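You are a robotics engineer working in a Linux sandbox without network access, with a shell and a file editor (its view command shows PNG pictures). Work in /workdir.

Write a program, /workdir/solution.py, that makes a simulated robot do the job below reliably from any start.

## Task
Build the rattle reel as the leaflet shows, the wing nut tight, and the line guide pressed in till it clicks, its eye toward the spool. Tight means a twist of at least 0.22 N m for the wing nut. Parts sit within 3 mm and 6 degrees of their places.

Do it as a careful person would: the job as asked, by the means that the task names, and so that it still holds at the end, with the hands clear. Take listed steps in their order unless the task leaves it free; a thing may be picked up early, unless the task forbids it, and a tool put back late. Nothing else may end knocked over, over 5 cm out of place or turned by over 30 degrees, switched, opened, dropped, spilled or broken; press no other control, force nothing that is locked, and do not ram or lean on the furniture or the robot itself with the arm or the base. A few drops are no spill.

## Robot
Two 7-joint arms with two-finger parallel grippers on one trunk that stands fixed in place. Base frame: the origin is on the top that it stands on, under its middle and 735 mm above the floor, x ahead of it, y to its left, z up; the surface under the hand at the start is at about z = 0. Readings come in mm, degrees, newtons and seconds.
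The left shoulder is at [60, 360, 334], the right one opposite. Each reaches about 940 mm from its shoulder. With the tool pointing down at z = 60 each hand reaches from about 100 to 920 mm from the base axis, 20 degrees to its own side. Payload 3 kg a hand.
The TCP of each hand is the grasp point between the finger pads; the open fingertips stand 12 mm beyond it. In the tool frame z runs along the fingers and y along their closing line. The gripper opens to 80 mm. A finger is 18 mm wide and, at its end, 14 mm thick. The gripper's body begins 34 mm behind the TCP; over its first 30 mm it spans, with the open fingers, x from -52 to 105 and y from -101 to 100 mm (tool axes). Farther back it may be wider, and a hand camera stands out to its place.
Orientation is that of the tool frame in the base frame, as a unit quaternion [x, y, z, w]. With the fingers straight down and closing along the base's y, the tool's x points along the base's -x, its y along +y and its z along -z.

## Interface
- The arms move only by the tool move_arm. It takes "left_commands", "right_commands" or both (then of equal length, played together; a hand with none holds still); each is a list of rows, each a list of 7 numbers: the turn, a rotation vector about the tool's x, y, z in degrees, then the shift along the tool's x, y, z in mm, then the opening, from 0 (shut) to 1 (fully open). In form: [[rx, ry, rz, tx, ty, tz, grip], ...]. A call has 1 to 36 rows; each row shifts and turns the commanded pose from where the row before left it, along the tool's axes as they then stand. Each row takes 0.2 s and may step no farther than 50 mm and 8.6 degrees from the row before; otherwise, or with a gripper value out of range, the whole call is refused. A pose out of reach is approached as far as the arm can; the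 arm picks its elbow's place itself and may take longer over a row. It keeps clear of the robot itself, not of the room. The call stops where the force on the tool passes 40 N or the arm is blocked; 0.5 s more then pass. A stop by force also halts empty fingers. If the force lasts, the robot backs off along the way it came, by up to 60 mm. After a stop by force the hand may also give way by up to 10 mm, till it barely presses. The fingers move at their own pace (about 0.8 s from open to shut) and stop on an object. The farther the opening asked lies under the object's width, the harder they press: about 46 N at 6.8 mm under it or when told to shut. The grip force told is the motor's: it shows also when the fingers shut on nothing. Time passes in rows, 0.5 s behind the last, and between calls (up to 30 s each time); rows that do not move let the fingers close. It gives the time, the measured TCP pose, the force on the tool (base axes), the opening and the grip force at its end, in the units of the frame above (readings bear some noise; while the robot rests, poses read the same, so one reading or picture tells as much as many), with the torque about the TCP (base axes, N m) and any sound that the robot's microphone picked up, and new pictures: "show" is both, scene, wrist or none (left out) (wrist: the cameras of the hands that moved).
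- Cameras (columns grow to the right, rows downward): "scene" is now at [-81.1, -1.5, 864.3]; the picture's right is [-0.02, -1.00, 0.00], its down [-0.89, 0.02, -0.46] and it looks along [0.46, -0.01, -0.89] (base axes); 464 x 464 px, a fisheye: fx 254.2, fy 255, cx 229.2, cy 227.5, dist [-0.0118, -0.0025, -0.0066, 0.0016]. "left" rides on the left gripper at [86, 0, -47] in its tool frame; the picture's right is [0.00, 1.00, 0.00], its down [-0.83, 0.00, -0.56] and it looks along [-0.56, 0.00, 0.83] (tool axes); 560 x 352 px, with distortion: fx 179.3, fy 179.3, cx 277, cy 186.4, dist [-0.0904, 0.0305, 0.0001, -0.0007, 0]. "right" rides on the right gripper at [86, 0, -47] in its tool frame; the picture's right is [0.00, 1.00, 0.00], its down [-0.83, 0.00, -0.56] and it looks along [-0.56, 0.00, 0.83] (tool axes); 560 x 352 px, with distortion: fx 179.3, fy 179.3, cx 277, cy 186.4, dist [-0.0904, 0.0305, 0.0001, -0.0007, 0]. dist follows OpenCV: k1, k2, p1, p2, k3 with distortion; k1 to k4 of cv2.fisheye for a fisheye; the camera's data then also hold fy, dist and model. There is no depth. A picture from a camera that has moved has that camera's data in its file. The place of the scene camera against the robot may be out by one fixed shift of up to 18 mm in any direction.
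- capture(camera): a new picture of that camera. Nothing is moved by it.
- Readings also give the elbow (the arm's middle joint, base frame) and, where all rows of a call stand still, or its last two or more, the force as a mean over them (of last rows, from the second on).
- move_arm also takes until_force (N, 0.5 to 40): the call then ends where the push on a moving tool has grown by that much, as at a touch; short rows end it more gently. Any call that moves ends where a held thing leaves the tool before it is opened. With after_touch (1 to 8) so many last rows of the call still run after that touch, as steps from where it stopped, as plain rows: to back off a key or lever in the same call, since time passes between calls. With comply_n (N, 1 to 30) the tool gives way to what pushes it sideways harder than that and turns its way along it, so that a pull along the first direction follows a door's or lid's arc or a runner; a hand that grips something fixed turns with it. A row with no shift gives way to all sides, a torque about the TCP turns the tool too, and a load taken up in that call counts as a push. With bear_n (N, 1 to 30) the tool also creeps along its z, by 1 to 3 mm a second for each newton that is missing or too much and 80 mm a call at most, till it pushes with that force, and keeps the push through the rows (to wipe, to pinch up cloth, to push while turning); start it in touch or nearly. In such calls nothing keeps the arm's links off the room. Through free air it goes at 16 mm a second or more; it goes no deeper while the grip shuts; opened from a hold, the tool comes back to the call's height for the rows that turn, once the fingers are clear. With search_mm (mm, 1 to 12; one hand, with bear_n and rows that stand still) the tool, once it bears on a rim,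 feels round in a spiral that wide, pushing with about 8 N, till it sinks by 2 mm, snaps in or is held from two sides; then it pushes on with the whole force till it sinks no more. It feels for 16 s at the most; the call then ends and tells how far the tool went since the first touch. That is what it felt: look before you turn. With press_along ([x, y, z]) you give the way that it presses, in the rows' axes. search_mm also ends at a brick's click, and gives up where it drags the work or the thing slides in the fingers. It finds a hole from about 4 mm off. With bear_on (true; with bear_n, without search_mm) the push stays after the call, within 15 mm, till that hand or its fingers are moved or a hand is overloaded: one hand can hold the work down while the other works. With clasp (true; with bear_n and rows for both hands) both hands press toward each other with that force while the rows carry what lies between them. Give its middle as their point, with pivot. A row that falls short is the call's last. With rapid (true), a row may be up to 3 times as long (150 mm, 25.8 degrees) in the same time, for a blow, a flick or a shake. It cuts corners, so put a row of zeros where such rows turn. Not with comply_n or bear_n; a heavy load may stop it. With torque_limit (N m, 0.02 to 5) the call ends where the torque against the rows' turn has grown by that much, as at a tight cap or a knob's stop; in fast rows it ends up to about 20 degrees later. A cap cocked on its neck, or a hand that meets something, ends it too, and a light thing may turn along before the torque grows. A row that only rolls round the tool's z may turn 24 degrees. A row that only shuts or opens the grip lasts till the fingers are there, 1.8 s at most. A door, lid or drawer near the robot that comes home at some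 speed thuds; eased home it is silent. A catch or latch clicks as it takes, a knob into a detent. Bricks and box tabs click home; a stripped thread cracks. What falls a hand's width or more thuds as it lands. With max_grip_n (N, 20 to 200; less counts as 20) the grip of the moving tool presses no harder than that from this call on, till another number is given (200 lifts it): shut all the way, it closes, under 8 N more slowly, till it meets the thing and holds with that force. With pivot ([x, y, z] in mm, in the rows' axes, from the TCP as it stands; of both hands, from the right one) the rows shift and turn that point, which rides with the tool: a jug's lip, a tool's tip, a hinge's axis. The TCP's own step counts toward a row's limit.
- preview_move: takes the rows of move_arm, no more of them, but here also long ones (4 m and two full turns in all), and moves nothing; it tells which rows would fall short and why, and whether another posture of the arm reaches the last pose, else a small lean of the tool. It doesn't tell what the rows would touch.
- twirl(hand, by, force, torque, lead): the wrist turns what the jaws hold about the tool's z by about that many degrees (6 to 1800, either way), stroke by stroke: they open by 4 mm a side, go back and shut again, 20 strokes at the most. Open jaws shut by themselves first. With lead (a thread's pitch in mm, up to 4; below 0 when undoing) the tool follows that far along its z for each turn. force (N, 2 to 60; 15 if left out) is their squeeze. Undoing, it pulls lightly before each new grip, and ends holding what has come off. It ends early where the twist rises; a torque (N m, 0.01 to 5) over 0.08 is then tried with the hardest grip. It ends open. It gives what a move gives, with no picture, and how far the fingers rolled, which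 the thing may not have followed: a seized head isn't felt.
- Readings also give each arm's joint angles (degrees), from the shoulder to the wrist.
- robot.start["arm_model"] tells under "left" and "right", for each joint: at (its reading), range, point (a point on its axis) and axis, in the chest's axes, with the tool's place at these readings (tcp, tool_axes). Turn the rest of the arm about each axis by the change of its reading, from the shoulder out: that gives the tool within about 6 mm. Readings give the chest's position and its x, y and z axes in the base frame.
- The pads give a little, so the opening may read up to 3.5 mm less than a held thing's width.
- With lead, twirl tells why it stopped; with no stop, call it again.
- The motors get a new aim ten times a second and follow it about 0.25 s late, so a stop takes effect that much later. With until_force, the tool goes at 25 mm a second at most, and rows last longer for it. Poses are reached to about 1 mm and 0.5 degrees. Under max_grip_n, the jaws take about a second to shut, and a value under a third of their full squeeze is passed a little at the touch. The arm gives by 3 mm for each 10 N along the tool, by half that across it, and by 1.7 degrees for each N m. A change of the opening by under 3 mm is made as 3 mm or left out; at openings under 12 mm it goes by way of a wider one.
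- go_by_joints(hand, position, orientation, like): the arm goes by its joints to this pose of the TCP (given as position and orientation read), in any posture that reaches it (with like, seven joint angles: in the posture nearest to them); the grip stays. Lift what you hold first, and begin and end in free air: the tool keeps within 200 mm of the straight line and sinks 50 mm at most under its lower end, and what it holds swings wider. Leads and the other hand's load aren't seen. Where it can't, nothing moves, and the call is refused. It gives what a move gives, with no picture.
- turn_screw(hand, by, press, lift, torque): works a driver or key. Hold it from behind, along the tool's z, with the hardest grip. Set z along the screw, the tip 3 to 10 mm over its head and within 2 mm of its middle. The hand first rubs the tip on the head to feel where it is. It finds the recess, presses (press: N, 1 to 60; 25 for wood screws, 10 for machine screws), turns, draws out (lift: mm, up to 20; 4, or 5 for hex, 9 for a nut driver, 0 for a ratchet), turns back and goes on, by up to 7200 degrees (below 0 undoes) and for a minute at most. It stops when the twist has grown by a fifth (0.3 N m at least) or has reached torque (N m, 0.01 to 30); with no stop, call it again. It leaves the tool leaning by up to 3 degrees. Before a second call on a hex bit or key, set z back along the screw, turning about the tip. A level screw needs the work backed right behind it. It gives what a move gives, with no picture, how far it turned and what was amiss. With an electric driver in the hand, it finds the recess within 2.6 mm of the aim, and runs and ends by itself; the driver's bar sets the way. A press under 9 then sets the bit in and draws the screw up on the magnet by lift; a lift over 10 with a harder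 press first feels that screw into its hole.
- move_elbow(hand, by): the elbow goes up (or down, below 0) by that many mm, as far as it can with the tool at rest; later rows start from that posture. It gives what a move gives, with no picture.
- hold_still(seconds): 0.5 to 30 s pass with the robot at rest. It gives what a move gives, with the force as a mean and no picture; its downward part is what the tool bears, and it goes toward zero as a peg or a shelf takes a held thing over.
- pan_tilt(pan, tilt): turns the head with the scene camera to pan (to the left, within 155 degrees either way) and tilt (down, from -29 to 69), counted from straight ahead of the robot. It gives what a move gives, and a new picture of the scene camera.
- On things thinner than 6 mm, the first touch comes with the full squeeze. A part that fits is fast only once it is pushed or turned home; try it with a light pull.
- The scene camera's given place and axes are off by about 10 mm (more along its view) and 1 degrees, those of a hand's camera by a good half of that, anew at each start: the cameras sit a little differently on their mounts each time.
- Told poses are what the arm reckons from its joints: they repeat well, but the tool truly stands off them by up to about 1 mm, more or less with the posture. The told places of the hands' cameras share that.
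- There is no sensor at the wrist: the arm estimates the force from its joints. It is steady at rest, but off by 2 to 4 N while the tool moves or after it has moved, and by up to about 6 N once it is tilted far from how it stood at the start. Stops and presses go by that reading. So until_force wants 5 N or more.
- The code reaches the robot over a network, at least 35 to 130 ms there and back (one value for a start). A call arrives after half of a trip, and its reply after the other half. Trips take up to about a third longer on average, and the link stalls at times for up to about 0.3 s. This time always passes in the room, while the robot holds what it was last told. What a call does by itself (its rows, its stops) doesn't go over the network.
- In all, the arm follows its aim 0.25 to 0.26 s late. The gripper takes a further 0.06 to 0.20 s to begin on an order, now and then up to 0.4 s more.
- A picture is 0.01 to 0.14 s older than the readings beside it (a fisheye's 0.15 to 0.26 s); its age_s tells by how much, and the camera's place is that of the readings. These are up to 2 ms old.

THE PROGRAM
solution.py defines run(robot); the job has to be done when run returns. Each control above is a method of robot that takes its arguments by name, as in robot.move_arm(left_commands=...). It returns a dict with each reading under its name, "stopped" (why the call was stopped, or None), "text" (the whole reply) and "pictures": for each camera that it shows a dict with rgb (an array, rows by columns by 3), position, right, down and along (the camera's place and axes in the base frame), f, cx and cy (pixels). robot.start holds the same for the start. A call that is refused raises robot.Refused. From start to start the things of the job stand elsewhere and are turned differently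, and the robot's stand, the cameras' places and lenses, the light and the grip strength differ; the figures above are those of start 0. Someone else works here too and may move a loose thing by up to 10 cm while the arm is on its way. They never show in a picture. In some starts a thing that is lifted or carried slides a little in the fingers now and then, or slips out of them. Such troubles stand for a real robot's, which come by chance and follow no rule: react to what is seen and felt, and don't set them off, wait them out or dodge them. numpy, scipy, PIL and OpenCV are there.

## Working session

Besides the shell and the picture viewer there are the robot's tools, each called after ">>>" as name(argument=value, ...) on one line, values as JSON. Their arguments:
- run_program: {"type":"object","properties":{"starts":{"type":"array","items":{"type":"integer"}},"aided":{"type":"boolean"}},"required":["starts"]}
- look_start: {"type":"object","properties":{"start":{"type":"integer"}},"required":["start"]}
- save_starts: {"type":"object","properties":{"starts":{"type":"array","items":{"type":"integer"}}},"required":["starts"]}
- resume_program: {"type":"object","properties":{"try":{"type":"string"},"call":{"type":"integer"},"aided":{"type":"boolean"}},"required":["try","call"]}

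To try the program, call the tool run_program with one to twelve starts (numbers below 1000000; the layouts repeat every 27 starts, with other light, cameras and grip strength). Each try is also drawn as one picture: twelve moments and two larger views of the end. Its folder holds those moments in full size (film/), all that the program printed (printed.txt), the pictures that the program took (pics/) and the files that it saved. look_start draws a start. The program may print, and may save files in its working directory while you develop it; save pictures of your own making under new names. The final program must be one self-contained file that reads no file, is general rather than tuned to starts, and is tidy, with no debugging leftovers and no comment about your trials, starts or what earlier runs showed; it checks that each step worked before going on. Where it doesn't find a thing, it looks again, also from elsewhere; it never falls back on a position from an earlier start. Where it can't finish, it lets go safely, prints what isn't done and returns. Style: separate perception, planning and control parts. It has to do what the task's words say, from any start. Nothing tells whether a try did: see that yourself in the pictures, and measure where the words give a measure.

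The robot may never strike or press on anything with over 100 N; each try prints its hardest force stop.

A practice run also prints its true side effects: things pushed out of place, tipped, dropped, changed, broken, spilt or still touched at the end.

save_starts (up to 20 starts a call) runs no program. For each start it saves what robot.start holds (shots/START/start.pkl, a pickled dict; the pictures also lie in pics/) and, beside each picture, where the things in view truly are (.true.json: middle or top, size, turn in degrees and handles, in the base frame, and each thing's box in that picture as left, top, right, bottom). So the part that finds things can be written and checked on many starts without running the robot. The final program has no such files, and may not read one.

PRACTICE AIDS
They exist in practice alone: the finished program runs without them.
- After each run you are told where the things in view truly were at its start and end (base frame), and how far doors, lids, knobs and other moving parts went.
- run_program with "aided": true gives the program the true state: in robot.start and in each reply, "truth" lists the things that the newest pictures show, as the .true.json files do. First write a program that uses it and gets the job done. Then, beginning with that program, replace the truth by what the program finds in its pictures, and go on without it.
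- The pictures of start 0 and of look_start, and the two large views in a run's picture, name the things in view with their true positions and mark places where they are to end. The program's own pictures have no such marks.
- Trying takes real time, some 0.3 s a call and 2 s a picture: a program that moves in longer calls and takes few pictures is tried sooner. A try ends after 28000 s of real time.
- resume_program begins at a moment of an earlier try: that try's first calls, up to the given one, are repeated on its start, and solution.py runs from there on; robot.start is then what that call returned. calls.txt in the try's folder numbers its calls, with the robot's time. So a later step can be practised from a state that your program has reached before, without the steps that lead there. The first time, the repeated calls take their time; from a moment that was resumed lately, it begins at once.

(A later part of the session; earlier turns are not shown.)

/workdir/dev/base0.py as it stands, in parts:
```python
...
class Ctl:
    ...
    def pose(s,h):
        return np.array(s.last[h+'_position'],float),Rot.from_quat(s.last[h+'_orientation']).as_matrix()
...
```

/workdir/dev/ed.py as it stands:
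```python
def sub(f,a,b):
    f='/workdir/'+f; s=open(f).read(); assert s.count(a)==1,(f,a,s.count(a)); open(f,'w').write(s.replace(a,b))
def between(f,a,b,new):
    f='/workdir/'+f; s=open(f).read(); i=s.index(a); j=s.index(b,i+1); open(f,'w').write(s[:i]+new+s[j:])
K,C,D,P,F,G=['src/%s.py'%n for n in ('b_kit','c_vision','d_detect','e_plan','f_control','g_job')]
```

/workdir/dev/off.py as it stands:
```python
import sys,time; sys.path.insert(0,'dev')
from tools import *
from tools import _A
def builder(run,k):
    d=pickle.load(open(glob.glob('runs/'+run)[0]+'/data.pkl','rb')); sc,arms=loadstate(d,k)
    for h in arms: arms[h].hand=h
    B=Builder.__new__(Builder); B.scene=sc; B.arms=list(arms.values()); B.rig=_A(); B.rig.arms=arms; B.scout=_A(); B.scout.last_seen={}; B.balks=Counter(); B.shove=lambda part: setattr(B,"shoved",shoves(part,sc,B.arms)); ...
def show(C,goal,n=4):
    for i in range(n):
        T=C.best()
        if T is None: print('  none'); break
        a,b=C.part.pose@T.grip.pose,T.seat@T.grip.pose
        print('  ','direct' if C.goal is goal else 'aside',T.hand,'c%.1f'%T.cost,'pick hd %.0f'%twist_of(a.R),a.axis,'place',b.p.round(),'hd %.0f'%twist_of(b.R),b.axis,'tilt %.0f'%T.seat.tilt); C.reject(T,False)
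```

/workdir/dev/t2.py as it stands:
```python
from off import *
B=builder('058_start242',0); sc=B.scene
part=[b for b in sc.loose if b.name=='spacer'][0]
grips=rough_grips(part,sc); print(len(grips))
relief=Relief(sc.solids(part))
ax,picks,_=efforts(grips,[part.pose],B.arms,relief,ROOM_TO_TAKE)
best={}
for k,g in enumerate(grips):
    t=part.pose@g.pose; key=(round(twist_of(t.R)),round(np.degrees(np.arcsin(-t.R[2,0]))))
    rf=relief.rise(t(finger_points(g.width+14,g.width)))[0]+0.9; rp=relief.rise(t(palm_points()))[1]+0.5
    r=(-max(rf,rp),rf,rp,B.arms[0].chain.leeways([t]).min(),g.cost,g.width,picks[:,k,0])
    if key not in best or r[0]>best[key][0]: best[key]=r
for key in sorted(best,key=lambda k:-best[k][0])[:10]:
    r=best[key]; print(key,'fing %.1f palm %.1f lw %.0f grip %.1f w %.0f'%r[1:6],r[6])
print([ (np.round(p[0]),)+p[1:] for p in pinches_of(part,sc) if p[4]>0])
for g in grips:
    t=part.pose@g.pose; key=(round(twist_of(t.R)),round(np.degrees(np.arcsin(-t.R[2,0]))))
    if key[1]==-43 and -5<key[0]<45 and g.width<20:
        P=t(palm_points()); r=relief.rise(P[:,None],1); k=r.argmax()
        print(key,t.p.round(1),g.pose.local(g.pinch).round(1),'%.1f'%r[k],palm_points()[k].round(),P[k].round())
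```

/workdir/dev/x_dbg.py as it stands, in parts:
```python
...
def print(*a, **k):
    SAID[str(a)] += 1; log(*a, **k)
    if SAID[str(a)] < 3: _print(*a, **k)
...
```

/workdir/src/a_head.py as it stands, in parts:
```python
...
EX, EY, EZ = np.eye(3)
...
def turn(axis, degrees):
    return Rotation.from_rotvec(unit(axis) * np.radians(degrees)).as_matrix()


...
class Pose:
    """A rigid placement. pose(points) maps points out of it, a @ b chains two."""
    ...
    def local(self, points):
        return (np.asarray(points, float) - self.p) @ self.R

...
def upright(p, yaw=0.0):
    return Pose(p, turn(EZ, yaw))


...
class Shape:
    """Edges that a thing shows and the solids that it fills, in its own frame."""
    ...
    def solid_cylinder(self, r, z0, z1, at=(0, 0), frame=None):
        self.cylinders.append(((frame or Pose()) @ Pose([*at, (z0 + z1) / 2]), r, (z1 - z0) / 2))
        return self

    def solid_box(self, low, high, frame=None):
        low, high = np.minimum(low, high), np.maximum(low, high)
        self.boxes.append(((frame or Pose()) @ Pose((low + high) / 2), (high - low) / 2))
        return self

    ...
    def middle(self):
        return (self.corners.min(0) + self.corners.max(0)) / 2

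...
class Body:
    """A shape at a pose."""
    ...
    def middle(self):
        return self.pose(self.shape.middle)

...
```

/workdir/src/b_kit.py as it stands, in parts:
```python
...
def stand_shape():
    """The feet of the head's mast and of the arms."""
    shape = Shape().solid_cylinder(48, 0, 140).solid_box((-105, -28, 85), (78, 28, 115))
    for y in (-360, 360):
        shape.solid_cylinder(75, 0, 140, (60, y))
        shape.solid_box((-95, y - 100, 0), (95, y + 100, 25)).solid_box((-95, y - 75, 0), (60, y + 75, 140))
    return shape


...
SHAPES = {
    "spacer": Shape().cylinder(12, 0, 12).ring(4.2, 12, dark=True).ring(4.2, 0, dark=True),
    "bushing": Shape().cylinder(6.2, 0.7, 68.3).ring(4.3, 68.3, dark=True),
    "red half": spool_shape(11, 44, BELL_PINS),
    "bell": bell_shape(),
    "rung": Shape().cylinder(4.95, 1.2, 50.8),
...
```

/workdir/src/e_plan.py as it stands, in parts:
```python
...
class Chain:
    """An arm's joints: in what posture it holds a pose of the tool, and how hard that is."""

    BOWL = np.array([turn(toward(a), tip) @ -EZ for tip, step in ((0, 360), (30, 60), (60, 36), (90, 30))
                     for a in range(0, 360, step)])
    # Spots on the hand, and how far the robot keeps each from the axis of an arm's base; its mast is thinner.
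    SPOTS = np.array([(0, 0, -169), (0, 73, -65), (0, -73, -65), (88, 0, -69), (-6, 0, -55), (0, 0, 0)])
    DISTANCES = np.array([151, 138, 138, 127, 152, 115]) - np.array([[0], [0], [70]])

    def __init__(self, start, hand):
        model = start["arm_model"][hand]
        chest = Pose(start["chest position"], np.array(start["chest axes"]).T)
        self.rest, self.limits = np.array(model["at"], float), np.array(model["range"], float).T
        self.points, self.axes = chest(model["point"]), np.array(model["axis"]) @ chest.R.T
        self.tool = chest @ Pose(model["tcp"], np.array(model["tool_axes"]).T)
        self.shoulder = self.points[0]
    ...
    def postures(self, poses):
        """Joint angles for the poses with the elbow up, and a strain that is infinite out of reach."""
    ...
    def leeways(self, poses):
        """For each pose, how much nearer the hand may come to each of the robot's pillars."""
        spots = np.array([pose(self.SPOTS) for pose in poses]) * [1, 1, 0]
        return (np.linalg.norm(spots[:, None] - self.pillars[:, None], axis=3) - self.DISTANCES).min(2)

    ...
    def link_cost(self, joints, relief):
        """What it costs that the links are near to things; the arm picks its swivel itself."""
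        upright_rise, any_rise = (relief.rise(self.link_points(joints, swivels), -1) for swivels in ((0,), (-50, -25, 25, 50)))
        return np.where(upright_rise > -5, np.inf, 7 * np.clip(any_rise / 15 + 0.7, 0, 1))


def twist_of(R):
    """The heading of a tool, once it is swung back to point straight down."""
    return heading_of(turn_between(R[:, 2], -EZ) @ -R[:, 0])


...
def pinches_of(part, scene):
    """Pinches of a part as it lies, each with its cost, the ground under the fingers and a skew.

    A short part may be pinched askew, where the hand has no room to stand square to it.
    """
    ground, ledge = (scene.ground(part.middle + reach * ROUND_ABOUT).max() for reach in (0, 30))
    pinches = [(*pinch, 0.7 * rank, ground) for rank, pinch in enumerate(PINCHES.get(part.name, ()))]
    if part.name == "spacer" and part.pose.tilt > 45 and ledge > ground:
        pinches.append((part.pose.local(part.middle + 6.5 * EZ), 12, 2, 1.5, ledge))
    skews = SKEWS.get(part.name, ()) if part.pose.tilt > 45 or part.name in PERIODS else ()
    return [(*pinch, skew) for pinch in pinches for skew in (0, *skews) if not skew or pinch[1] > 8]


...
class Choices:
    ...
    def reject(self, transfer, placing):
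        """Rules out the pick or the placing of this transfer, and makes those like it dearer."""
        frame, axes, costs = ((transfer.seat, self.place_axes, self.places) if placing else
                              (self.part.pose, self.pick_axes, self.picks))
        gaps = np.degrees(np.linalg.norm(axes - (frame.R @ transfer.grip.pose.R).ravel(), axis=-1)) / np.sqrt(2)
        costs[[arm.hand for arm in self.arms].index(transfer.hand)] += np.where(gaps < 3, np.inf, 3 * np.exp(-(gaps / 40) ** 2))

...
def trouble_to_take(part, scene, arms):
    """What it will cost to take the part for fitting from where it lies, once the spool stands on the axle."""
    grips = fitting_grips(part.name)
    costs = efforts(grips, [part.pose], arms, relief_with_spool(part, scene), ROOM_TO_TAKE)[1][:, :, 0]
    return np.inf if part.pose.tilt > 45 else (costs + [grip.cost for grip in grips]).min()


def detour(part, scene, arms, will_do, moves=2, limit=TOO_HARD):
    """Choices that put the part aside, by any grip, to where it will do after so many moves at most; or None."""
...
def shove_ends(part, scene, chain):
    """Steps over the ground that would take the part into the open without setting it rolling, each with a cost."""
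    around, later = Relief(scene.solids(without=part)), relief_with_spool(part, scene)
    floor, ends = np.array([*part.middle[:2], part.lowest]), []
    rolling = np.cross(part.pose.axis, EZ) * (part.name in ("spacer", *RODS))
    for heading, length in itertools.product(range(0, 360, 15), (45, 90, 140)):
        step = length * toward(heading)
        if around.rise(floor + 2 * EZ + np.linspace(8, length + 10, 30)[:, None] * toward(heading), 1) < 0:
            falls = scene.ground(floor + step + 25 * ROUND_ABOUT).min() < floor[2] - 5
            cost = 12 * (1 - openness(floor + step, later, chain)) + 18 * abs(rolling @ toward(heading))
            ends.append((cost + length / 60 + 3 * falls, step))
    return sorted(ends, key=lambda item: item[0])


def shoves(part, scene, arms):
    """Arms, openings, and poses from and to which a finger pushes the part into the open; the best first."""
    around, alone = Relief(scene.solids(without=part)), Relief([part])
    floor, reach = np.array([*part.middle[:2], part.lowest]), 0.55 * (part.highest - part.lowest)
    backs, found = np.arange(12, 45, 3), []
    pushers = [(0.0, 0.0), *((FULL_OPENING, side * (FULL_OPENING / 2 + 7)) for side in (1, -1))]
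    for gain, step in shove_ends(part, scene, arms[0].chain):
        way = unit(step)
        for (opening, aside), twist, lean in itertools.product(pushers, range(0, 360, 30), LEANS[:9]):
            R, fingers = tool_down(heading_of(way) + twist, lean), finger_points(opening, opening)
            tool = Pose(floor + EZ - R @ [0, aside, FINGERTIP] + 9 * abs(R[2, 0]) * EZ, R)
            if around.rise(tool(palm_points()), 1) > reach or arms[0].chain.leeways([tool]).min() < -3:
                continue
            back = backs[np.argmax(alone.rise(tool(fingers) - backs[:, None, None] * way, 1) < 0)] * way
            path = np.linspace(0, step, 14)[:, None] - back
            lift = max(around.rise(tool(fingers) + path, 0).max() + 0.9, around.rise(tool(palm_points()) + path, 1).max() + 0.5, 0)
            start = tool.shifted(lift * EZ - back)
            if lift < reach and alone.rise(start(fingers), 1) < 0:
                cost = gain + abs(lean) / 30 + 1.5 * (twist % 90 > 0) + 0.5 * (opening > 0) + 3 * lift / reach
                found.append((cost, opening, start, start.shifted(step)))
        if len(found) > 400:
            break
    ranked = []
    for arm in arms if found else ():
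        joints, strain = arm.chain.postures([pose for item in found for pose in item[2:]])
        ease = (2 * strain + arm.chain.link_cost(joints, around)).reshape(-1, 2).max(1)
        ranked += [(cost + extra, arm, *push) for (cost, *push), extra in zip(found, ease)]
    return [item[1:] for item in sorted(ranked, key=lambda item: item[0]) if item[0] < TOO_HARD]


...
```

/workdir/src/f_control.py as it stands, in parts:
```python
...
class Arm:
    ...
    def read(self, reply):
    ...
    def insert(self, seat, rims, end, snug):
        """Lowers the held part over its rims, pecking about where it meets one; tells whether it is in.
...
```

View /tmp/o.png

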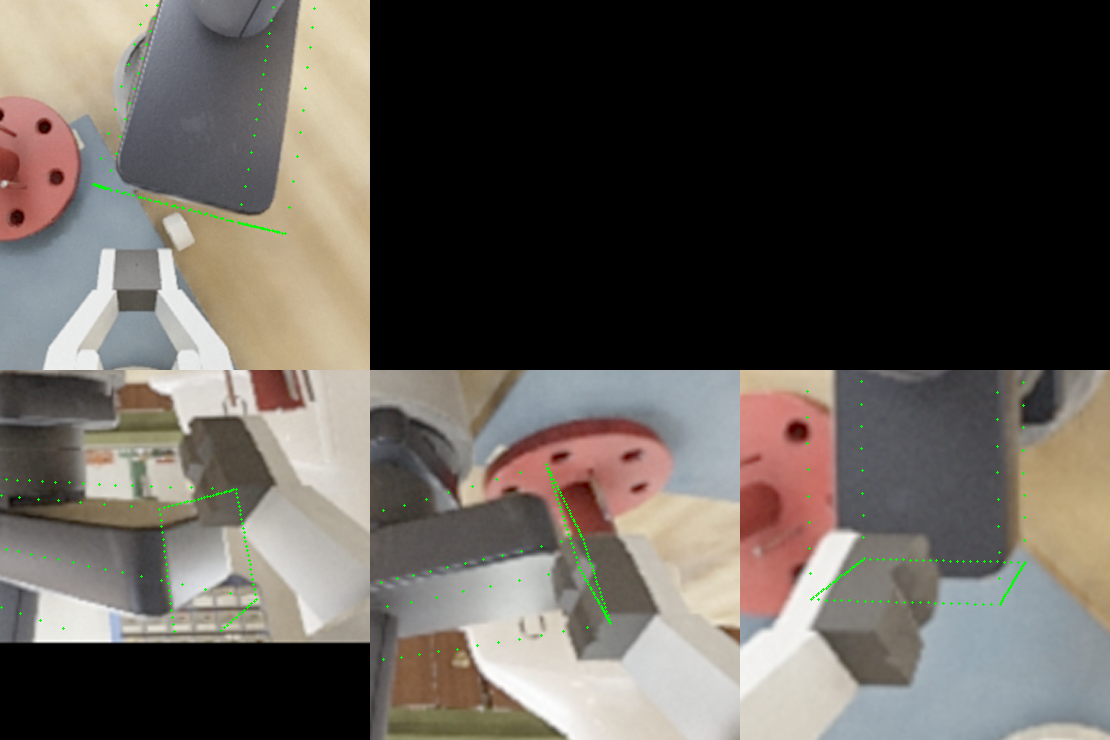

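```bash
cd /workdir; cat > /tmp/e.py <<'E'
import sys; sys.path.insert(0,'dev')
from ed import *
sub(K,'''    shape = Shape().solid_cylinder(48, 0, 140).solid_box((-105, -28, 85), (78, 28, 115))
''','''    shape = Shape().solid_cylinder(46, 0, 115).solid_cylinder(30, 0, 140)
    shape.solid_box((-105, -25, 88), (71.5, 25, 113)).solid_box((-105, -20.5, 88), (75.5, 20.5, 113))
''')
sub(P,'''        pinches.append((part.pose.local(part.middle + 6.5 * EZ), 12, 2, 1.5, ledge))
''','''        tops = [part.middle + turn(part.pose.axis, a) @ (r * EZ) for r, a in ((6.5, 0), (8, 45), (8, -45))]
        pinches += [(part.pose.local(top), 12, 2, 0.7, ledge) for top in tops]
''')
sub(P,'np.array([151, 138, 138, 127, 152, 115]) - np.array([[0], [0], [70]])','np.array([151, 138, 138, 127, 157, 115]) - np.array([[0], [0], [70]])')
sub(P,'itertools.product(range(0, 360, 15), (45, 90, 140))','itertools.product(range(0, 360, 15), (24, 50, 90, 140))')
sub(P,'''        joints, strain = arm.chain.postures([pose for item in found for pose in item[2:]])
        ease = (2 * strain + arm.chain.link_cost(joints, around)).reshape(-1, 2).max(1)
''','''        ways = [Pose(p, start.R) for *_, start, end in found for p in np.linspace(start.p, end.p, 4)]
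        joints, strain = arm.chain.postures(ways)
        ease = (2 * strain + arm.chain.link_cost(joints, around)).reshape(-1, 4).max(1)
''')
E
python3 /tmp/e.py; cat > dev/t.py <<'E'
from off import *
for run,k,name,at in (('058_start249','c106','bell',0),('059_start222','c123','bell',0),('058_start242',0,'spacer',0),('059_start269',0,'spacer',0),('059_start269','c62','spacer',(75,43)),('059_start269','c62','spacer',(80,32))):
    B=builder(run,k); sc=B.scene
    if at: sc.loose.append(Body(SHAPES['spacer'],upright([*at,0]),'spacer'))
    part=sorted([b for b in sc.loose if b.name==name],key=lambda b:b.middle[0])[0]
    print(run,part.middle,part.pose.axis)
    t=time.time(); C=detour(part,sc,B.arms,lambda: trouble_to_take(part,sc,B.arms)<26); print(' detour %.1fs'%(time.time()-t))
    if C:
        for i in range(4):
            T=C.best()
            if not T: break
            a=part.pose@T.grip.pose; print('   ',T.hand,'c%.1f'%T.cost,'hd %.0f lean %.0f'%(twist_of(a.R),np.degrees(np.arcsin(-a.R[2,0]))),'w',T.grip.width,'lw %.1f'%B.arms[0].chain.leeways([a]).min(),'pinch',T.grip.pose.local(T.grip.pinch),'tilt %.0f'%T.seat.tilt); C.reject(T,False)
    t=time.time(); S=shoves(part,sc,B.arms); print(' shoves',len(S),'%.1fs'%(time.time()-t))
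    for arm,op,s,e in S[:3]: print('   ',arm.hand,op,s.p.round(),(e.p-s.p).round(),'hd %.0f lean %.0f'%(twist_of(s.R),np.degrees(np.arcsin(-s.R[2,0]))),'lw %.1f'%arm.chain.leeways([s,e]).min())
E
python3 -c "import sys,os;sys.path.insert(0,'dev');exec(open('dev/t.py').read())"; python3 -c "import sys,os;sys.path.insert(0,'dev');exec(open('dev/t2.py').read())" | head -6
```

```text
058_start249 [ 170.98 -268.06    7.45] [-0.06  0.99 -0.12]
 detour 7.9s
    left c21.0 hd -108 lean 15 w 17.2 lw -1.0 pinch [-3.    0.    8.88] tilt 26
    left c25.5 hd -176 lean 15 w 17.8 lw -1.6 pinch [-3.   -0.    8.87] tilt 97
    left c27.3 hd -108 lean 10 w 17.2 lw -3.3 pinch [-6.    0.    8.44] tilt 36
 shoves 89 4.9s
    left 80.0 [ 129. -214.   16.] [ 21. -12.   0.] hd -150 lean 10 lw 6.7
    left 80.0 [ 195. -279.   19.] [ 21. -12.   0.] hd -120 lean 10 lw 3.0
    left 80.0 [ 196. -277.   24.] [ 21. -12.   0.] hd -120 lean 20 lw 13.3
059_start222 [ 170.7  -267.73    7.77] [ 0.01  0.99 -0.12]
 detour 8.4s
    left c17.0 hd 89 lean -31 w 15.0 lw -3.9 pinch [-3.    0.    8.06] tilt 26
    left c19.0 hd -113 lean 15 w 17.2 lw -0.4 pinch [-3.   -0.    8.55] tilt 26
    left c24.4 hd -113 lean 10 w 17.2 lw -2.7 pinch [-6.   -0.    8.11] tilt 26
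 shoves 92 5.9s
    left 80.0 [ 128. -214.   16.] [ 21. -12.   0.] hd -150 lean 10 lw 6.9
    left 80.0 [ 195. -277.   24.] [ 21. -12.   0.] hd -120 lean 20 lw 13.5
    left 80.0 [ 215. -322.   16.] [ 0. 24.  0.] hd 60 lean -31 lw 7.8
058_start242 [91.23 18.53 11.83] [-0.67  0.74  0.  ]
 detour 7.4s
    left c23.3 hd 42 lean -43 w 12.0 lw 27.7 pinch [-6.    0.    8.97] tilt 90
    right c23.5 hd 42 lean -43 w 12.0 lw 27.7 pinch [-6.    0.    8.97] tilt 90
    left c26.9 hd 24 lean -43 w 13.8 lw 25.8 pinch [-6.    0.    8.97] tilt 90
    right c27.3 hd 24 lean -43 w 13.8 lw 25.8 pinch [-6.    0.    8.97] tilt 90
 shoves 122 3.0s
    right 0.0 [119.  -0.  28.] [-17.  17.   0.] hd 45 lean -31 lw 17.8
    left 0.0 [119.  -0.  28.] [-17.  17.   0.] hd 45 lean -31 lw 17.8
    right 0.0 [107.  -8.  28.] [-36. 135.   0.] hd 15 lean -43 lw 17.0
059_start269 [92.74 18.84 12.17] [-0.62  0.79  0.01]
 detour 6.0s
    left c19.6 hd 38 lean -43 w 12.0 lw 28.6 pinch [-6.    0.    8.49] tilt 90
    right c19.9 hd 38 lean -43 w 12.0 lw 28.6 pinch [-6.    0.    8.49] tilt 90
    left c25.2 hd 20 lean -43 w 13.8 lw 27.0 pinch [-6.   -0.    8.49] tilt 90
    right c25.6 hd 20 lean -43 w 13.8 lw 27.0 pinch [-6.   -0.    8.49] tilt 90
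 shoves 152 2.7s
    right 0.0 [109.  -8.  28.] [-36. 135.   0.] hd 15 lean -43 lw 17.1
    left 0.0 [109.  -8.  28.] [-36. 135.   0.] hd 15 lean -43 lw 17.1
    left 0.0 [107.  -9.  28.] [-36. 135.   0.] hd 15 lean -31 lw 13.6
059_start269 [75. 43.  6.] [0. 0. 1.]
 detour 1.0s
 shoves 146 3.1s
    right 80.0 [67. 65. 16.] [-45.  78.   0.] hd -150 lean 20 lw 14.9
    right 80.0 [69. 66. 16.] [-45.  78.   0.] hd -150 lean 31 lw 4.8
    right 80.0 [ 43. 107.  16.] [ 12. -21.   0.] hd -150 lean 20 lw 26.9
059_start269 [80. 32.  6.] [0. 0. 1.]
 detour 1.3s
 shoves 26 2.8s
    right 80.0 [ 60. 102.  16.] [ -0. -24.   0.] hd -150 lean 20 lw 23.6
    right 80.0 [87. 75. 16.] [-24.   0.   0.] hd -150 lean 20 lw 23.4
    left 80.0 [87. 75. 16.] [-24.   0.   0.] hd -150 lean 20 lw 23.4
1738
(42, -43) fing -0.1 palm -9.0 lw 28 grip 9.3 w 12 [2.89 2.58]
(24, -43) fing -0.1 palm -9.0 lw 26 grip 12.9 w 14 [0.35 0.39]
(42, -31) fing -0.1 palm 0.1 lw 9 grip 8.7 w 12 [inf inf]
(24, -31) fing -0.1 palm 0.1 lw 2 grip 12.3 w 14 [inf inf]
(42, -25) fing -0.1 palm 10.3 lw 2 grip 9.9 w 12 [inf inf]
```

```bash
cd /workdir; wc -l src/*.py; cat dev/build.sh; cat dev/t.py; ls runs | tail -5
```

```text
   278 src/a_head.py
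   174 src/b_kit.py
   261 src/c_vision.py
   416 src/d_detect.py
   569 src/e_plan.py
   335 src/f_control.py
   517 src/g_job.py
  2550 total
#!/bin/bash
# build.sh [extra files]: concatenates the sources into solution.py
cd /workdir; cat src/*.py "$@" > solution.py; python3 -m py_compile solution.py && wc -l solution.py
from off import *
for run,k,name,at in (('058_start249','c106','bell',0),('059_start222','c123','bell',0),('058_start242',0,'spacer',0),('059_start269',0,'spacer',0),('059_start269','c62','spacer',(75,43)),('059_start269','c62','spacer',(80,32))):
    B=builder(run,k); sc=B.scene
    if at: sc.loose.append(Body(SHAPES['spacer'],upright([*at,0]),'spacer'))
    part=sorted([b for b in sc.loose if b.name==name],key=lambda b:b.middle[0])[0]
    print(run,part.middle,part.pose.axis)
    t=time.time(); C=detour(part,sc,B.arms,lambda: trouble_to_take(part,sc,B.arms)<26); print(' detour %.1fs'%(time.time()-t))
    if C:
        for i in range(4):
            T=C.best()
            if not T: break
            a=part.pose@T.grip.pose; print('   ',T.hand,'c%.1f'%T.cost,'hd %.0f lean %.0f'%(twist_of(a.R),np.degrees(np.arcsin(-a.R[2,0]))),'w',T.grip.width,'lw %.1f'%B.arms[0].chain.leeways([a]).min(),'pinch',T.grip.pose.local(T.grip.pinch),'tilt %.0f'%T.seat.tilt); C.reject(T,False)
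    t=time.time(); S=shoves(part,sc,B.arms); print(' shoves',len(S),'%.1fs'%(time.time()-t))
    for arm,op,s,e in S[:3]: print('   ',arm.hand,op,s.p.round(),(e.p-s.p).round(),'hd %.0f lean %.0f'%(twist_of(s.R),np.degrees(np.arcsin(-s.R[2,0]))),'lw %.1f'%arm.chain.leeways([s,e]).min())
059_start238
059_start242
059_start249
059_start250
059_start269
```

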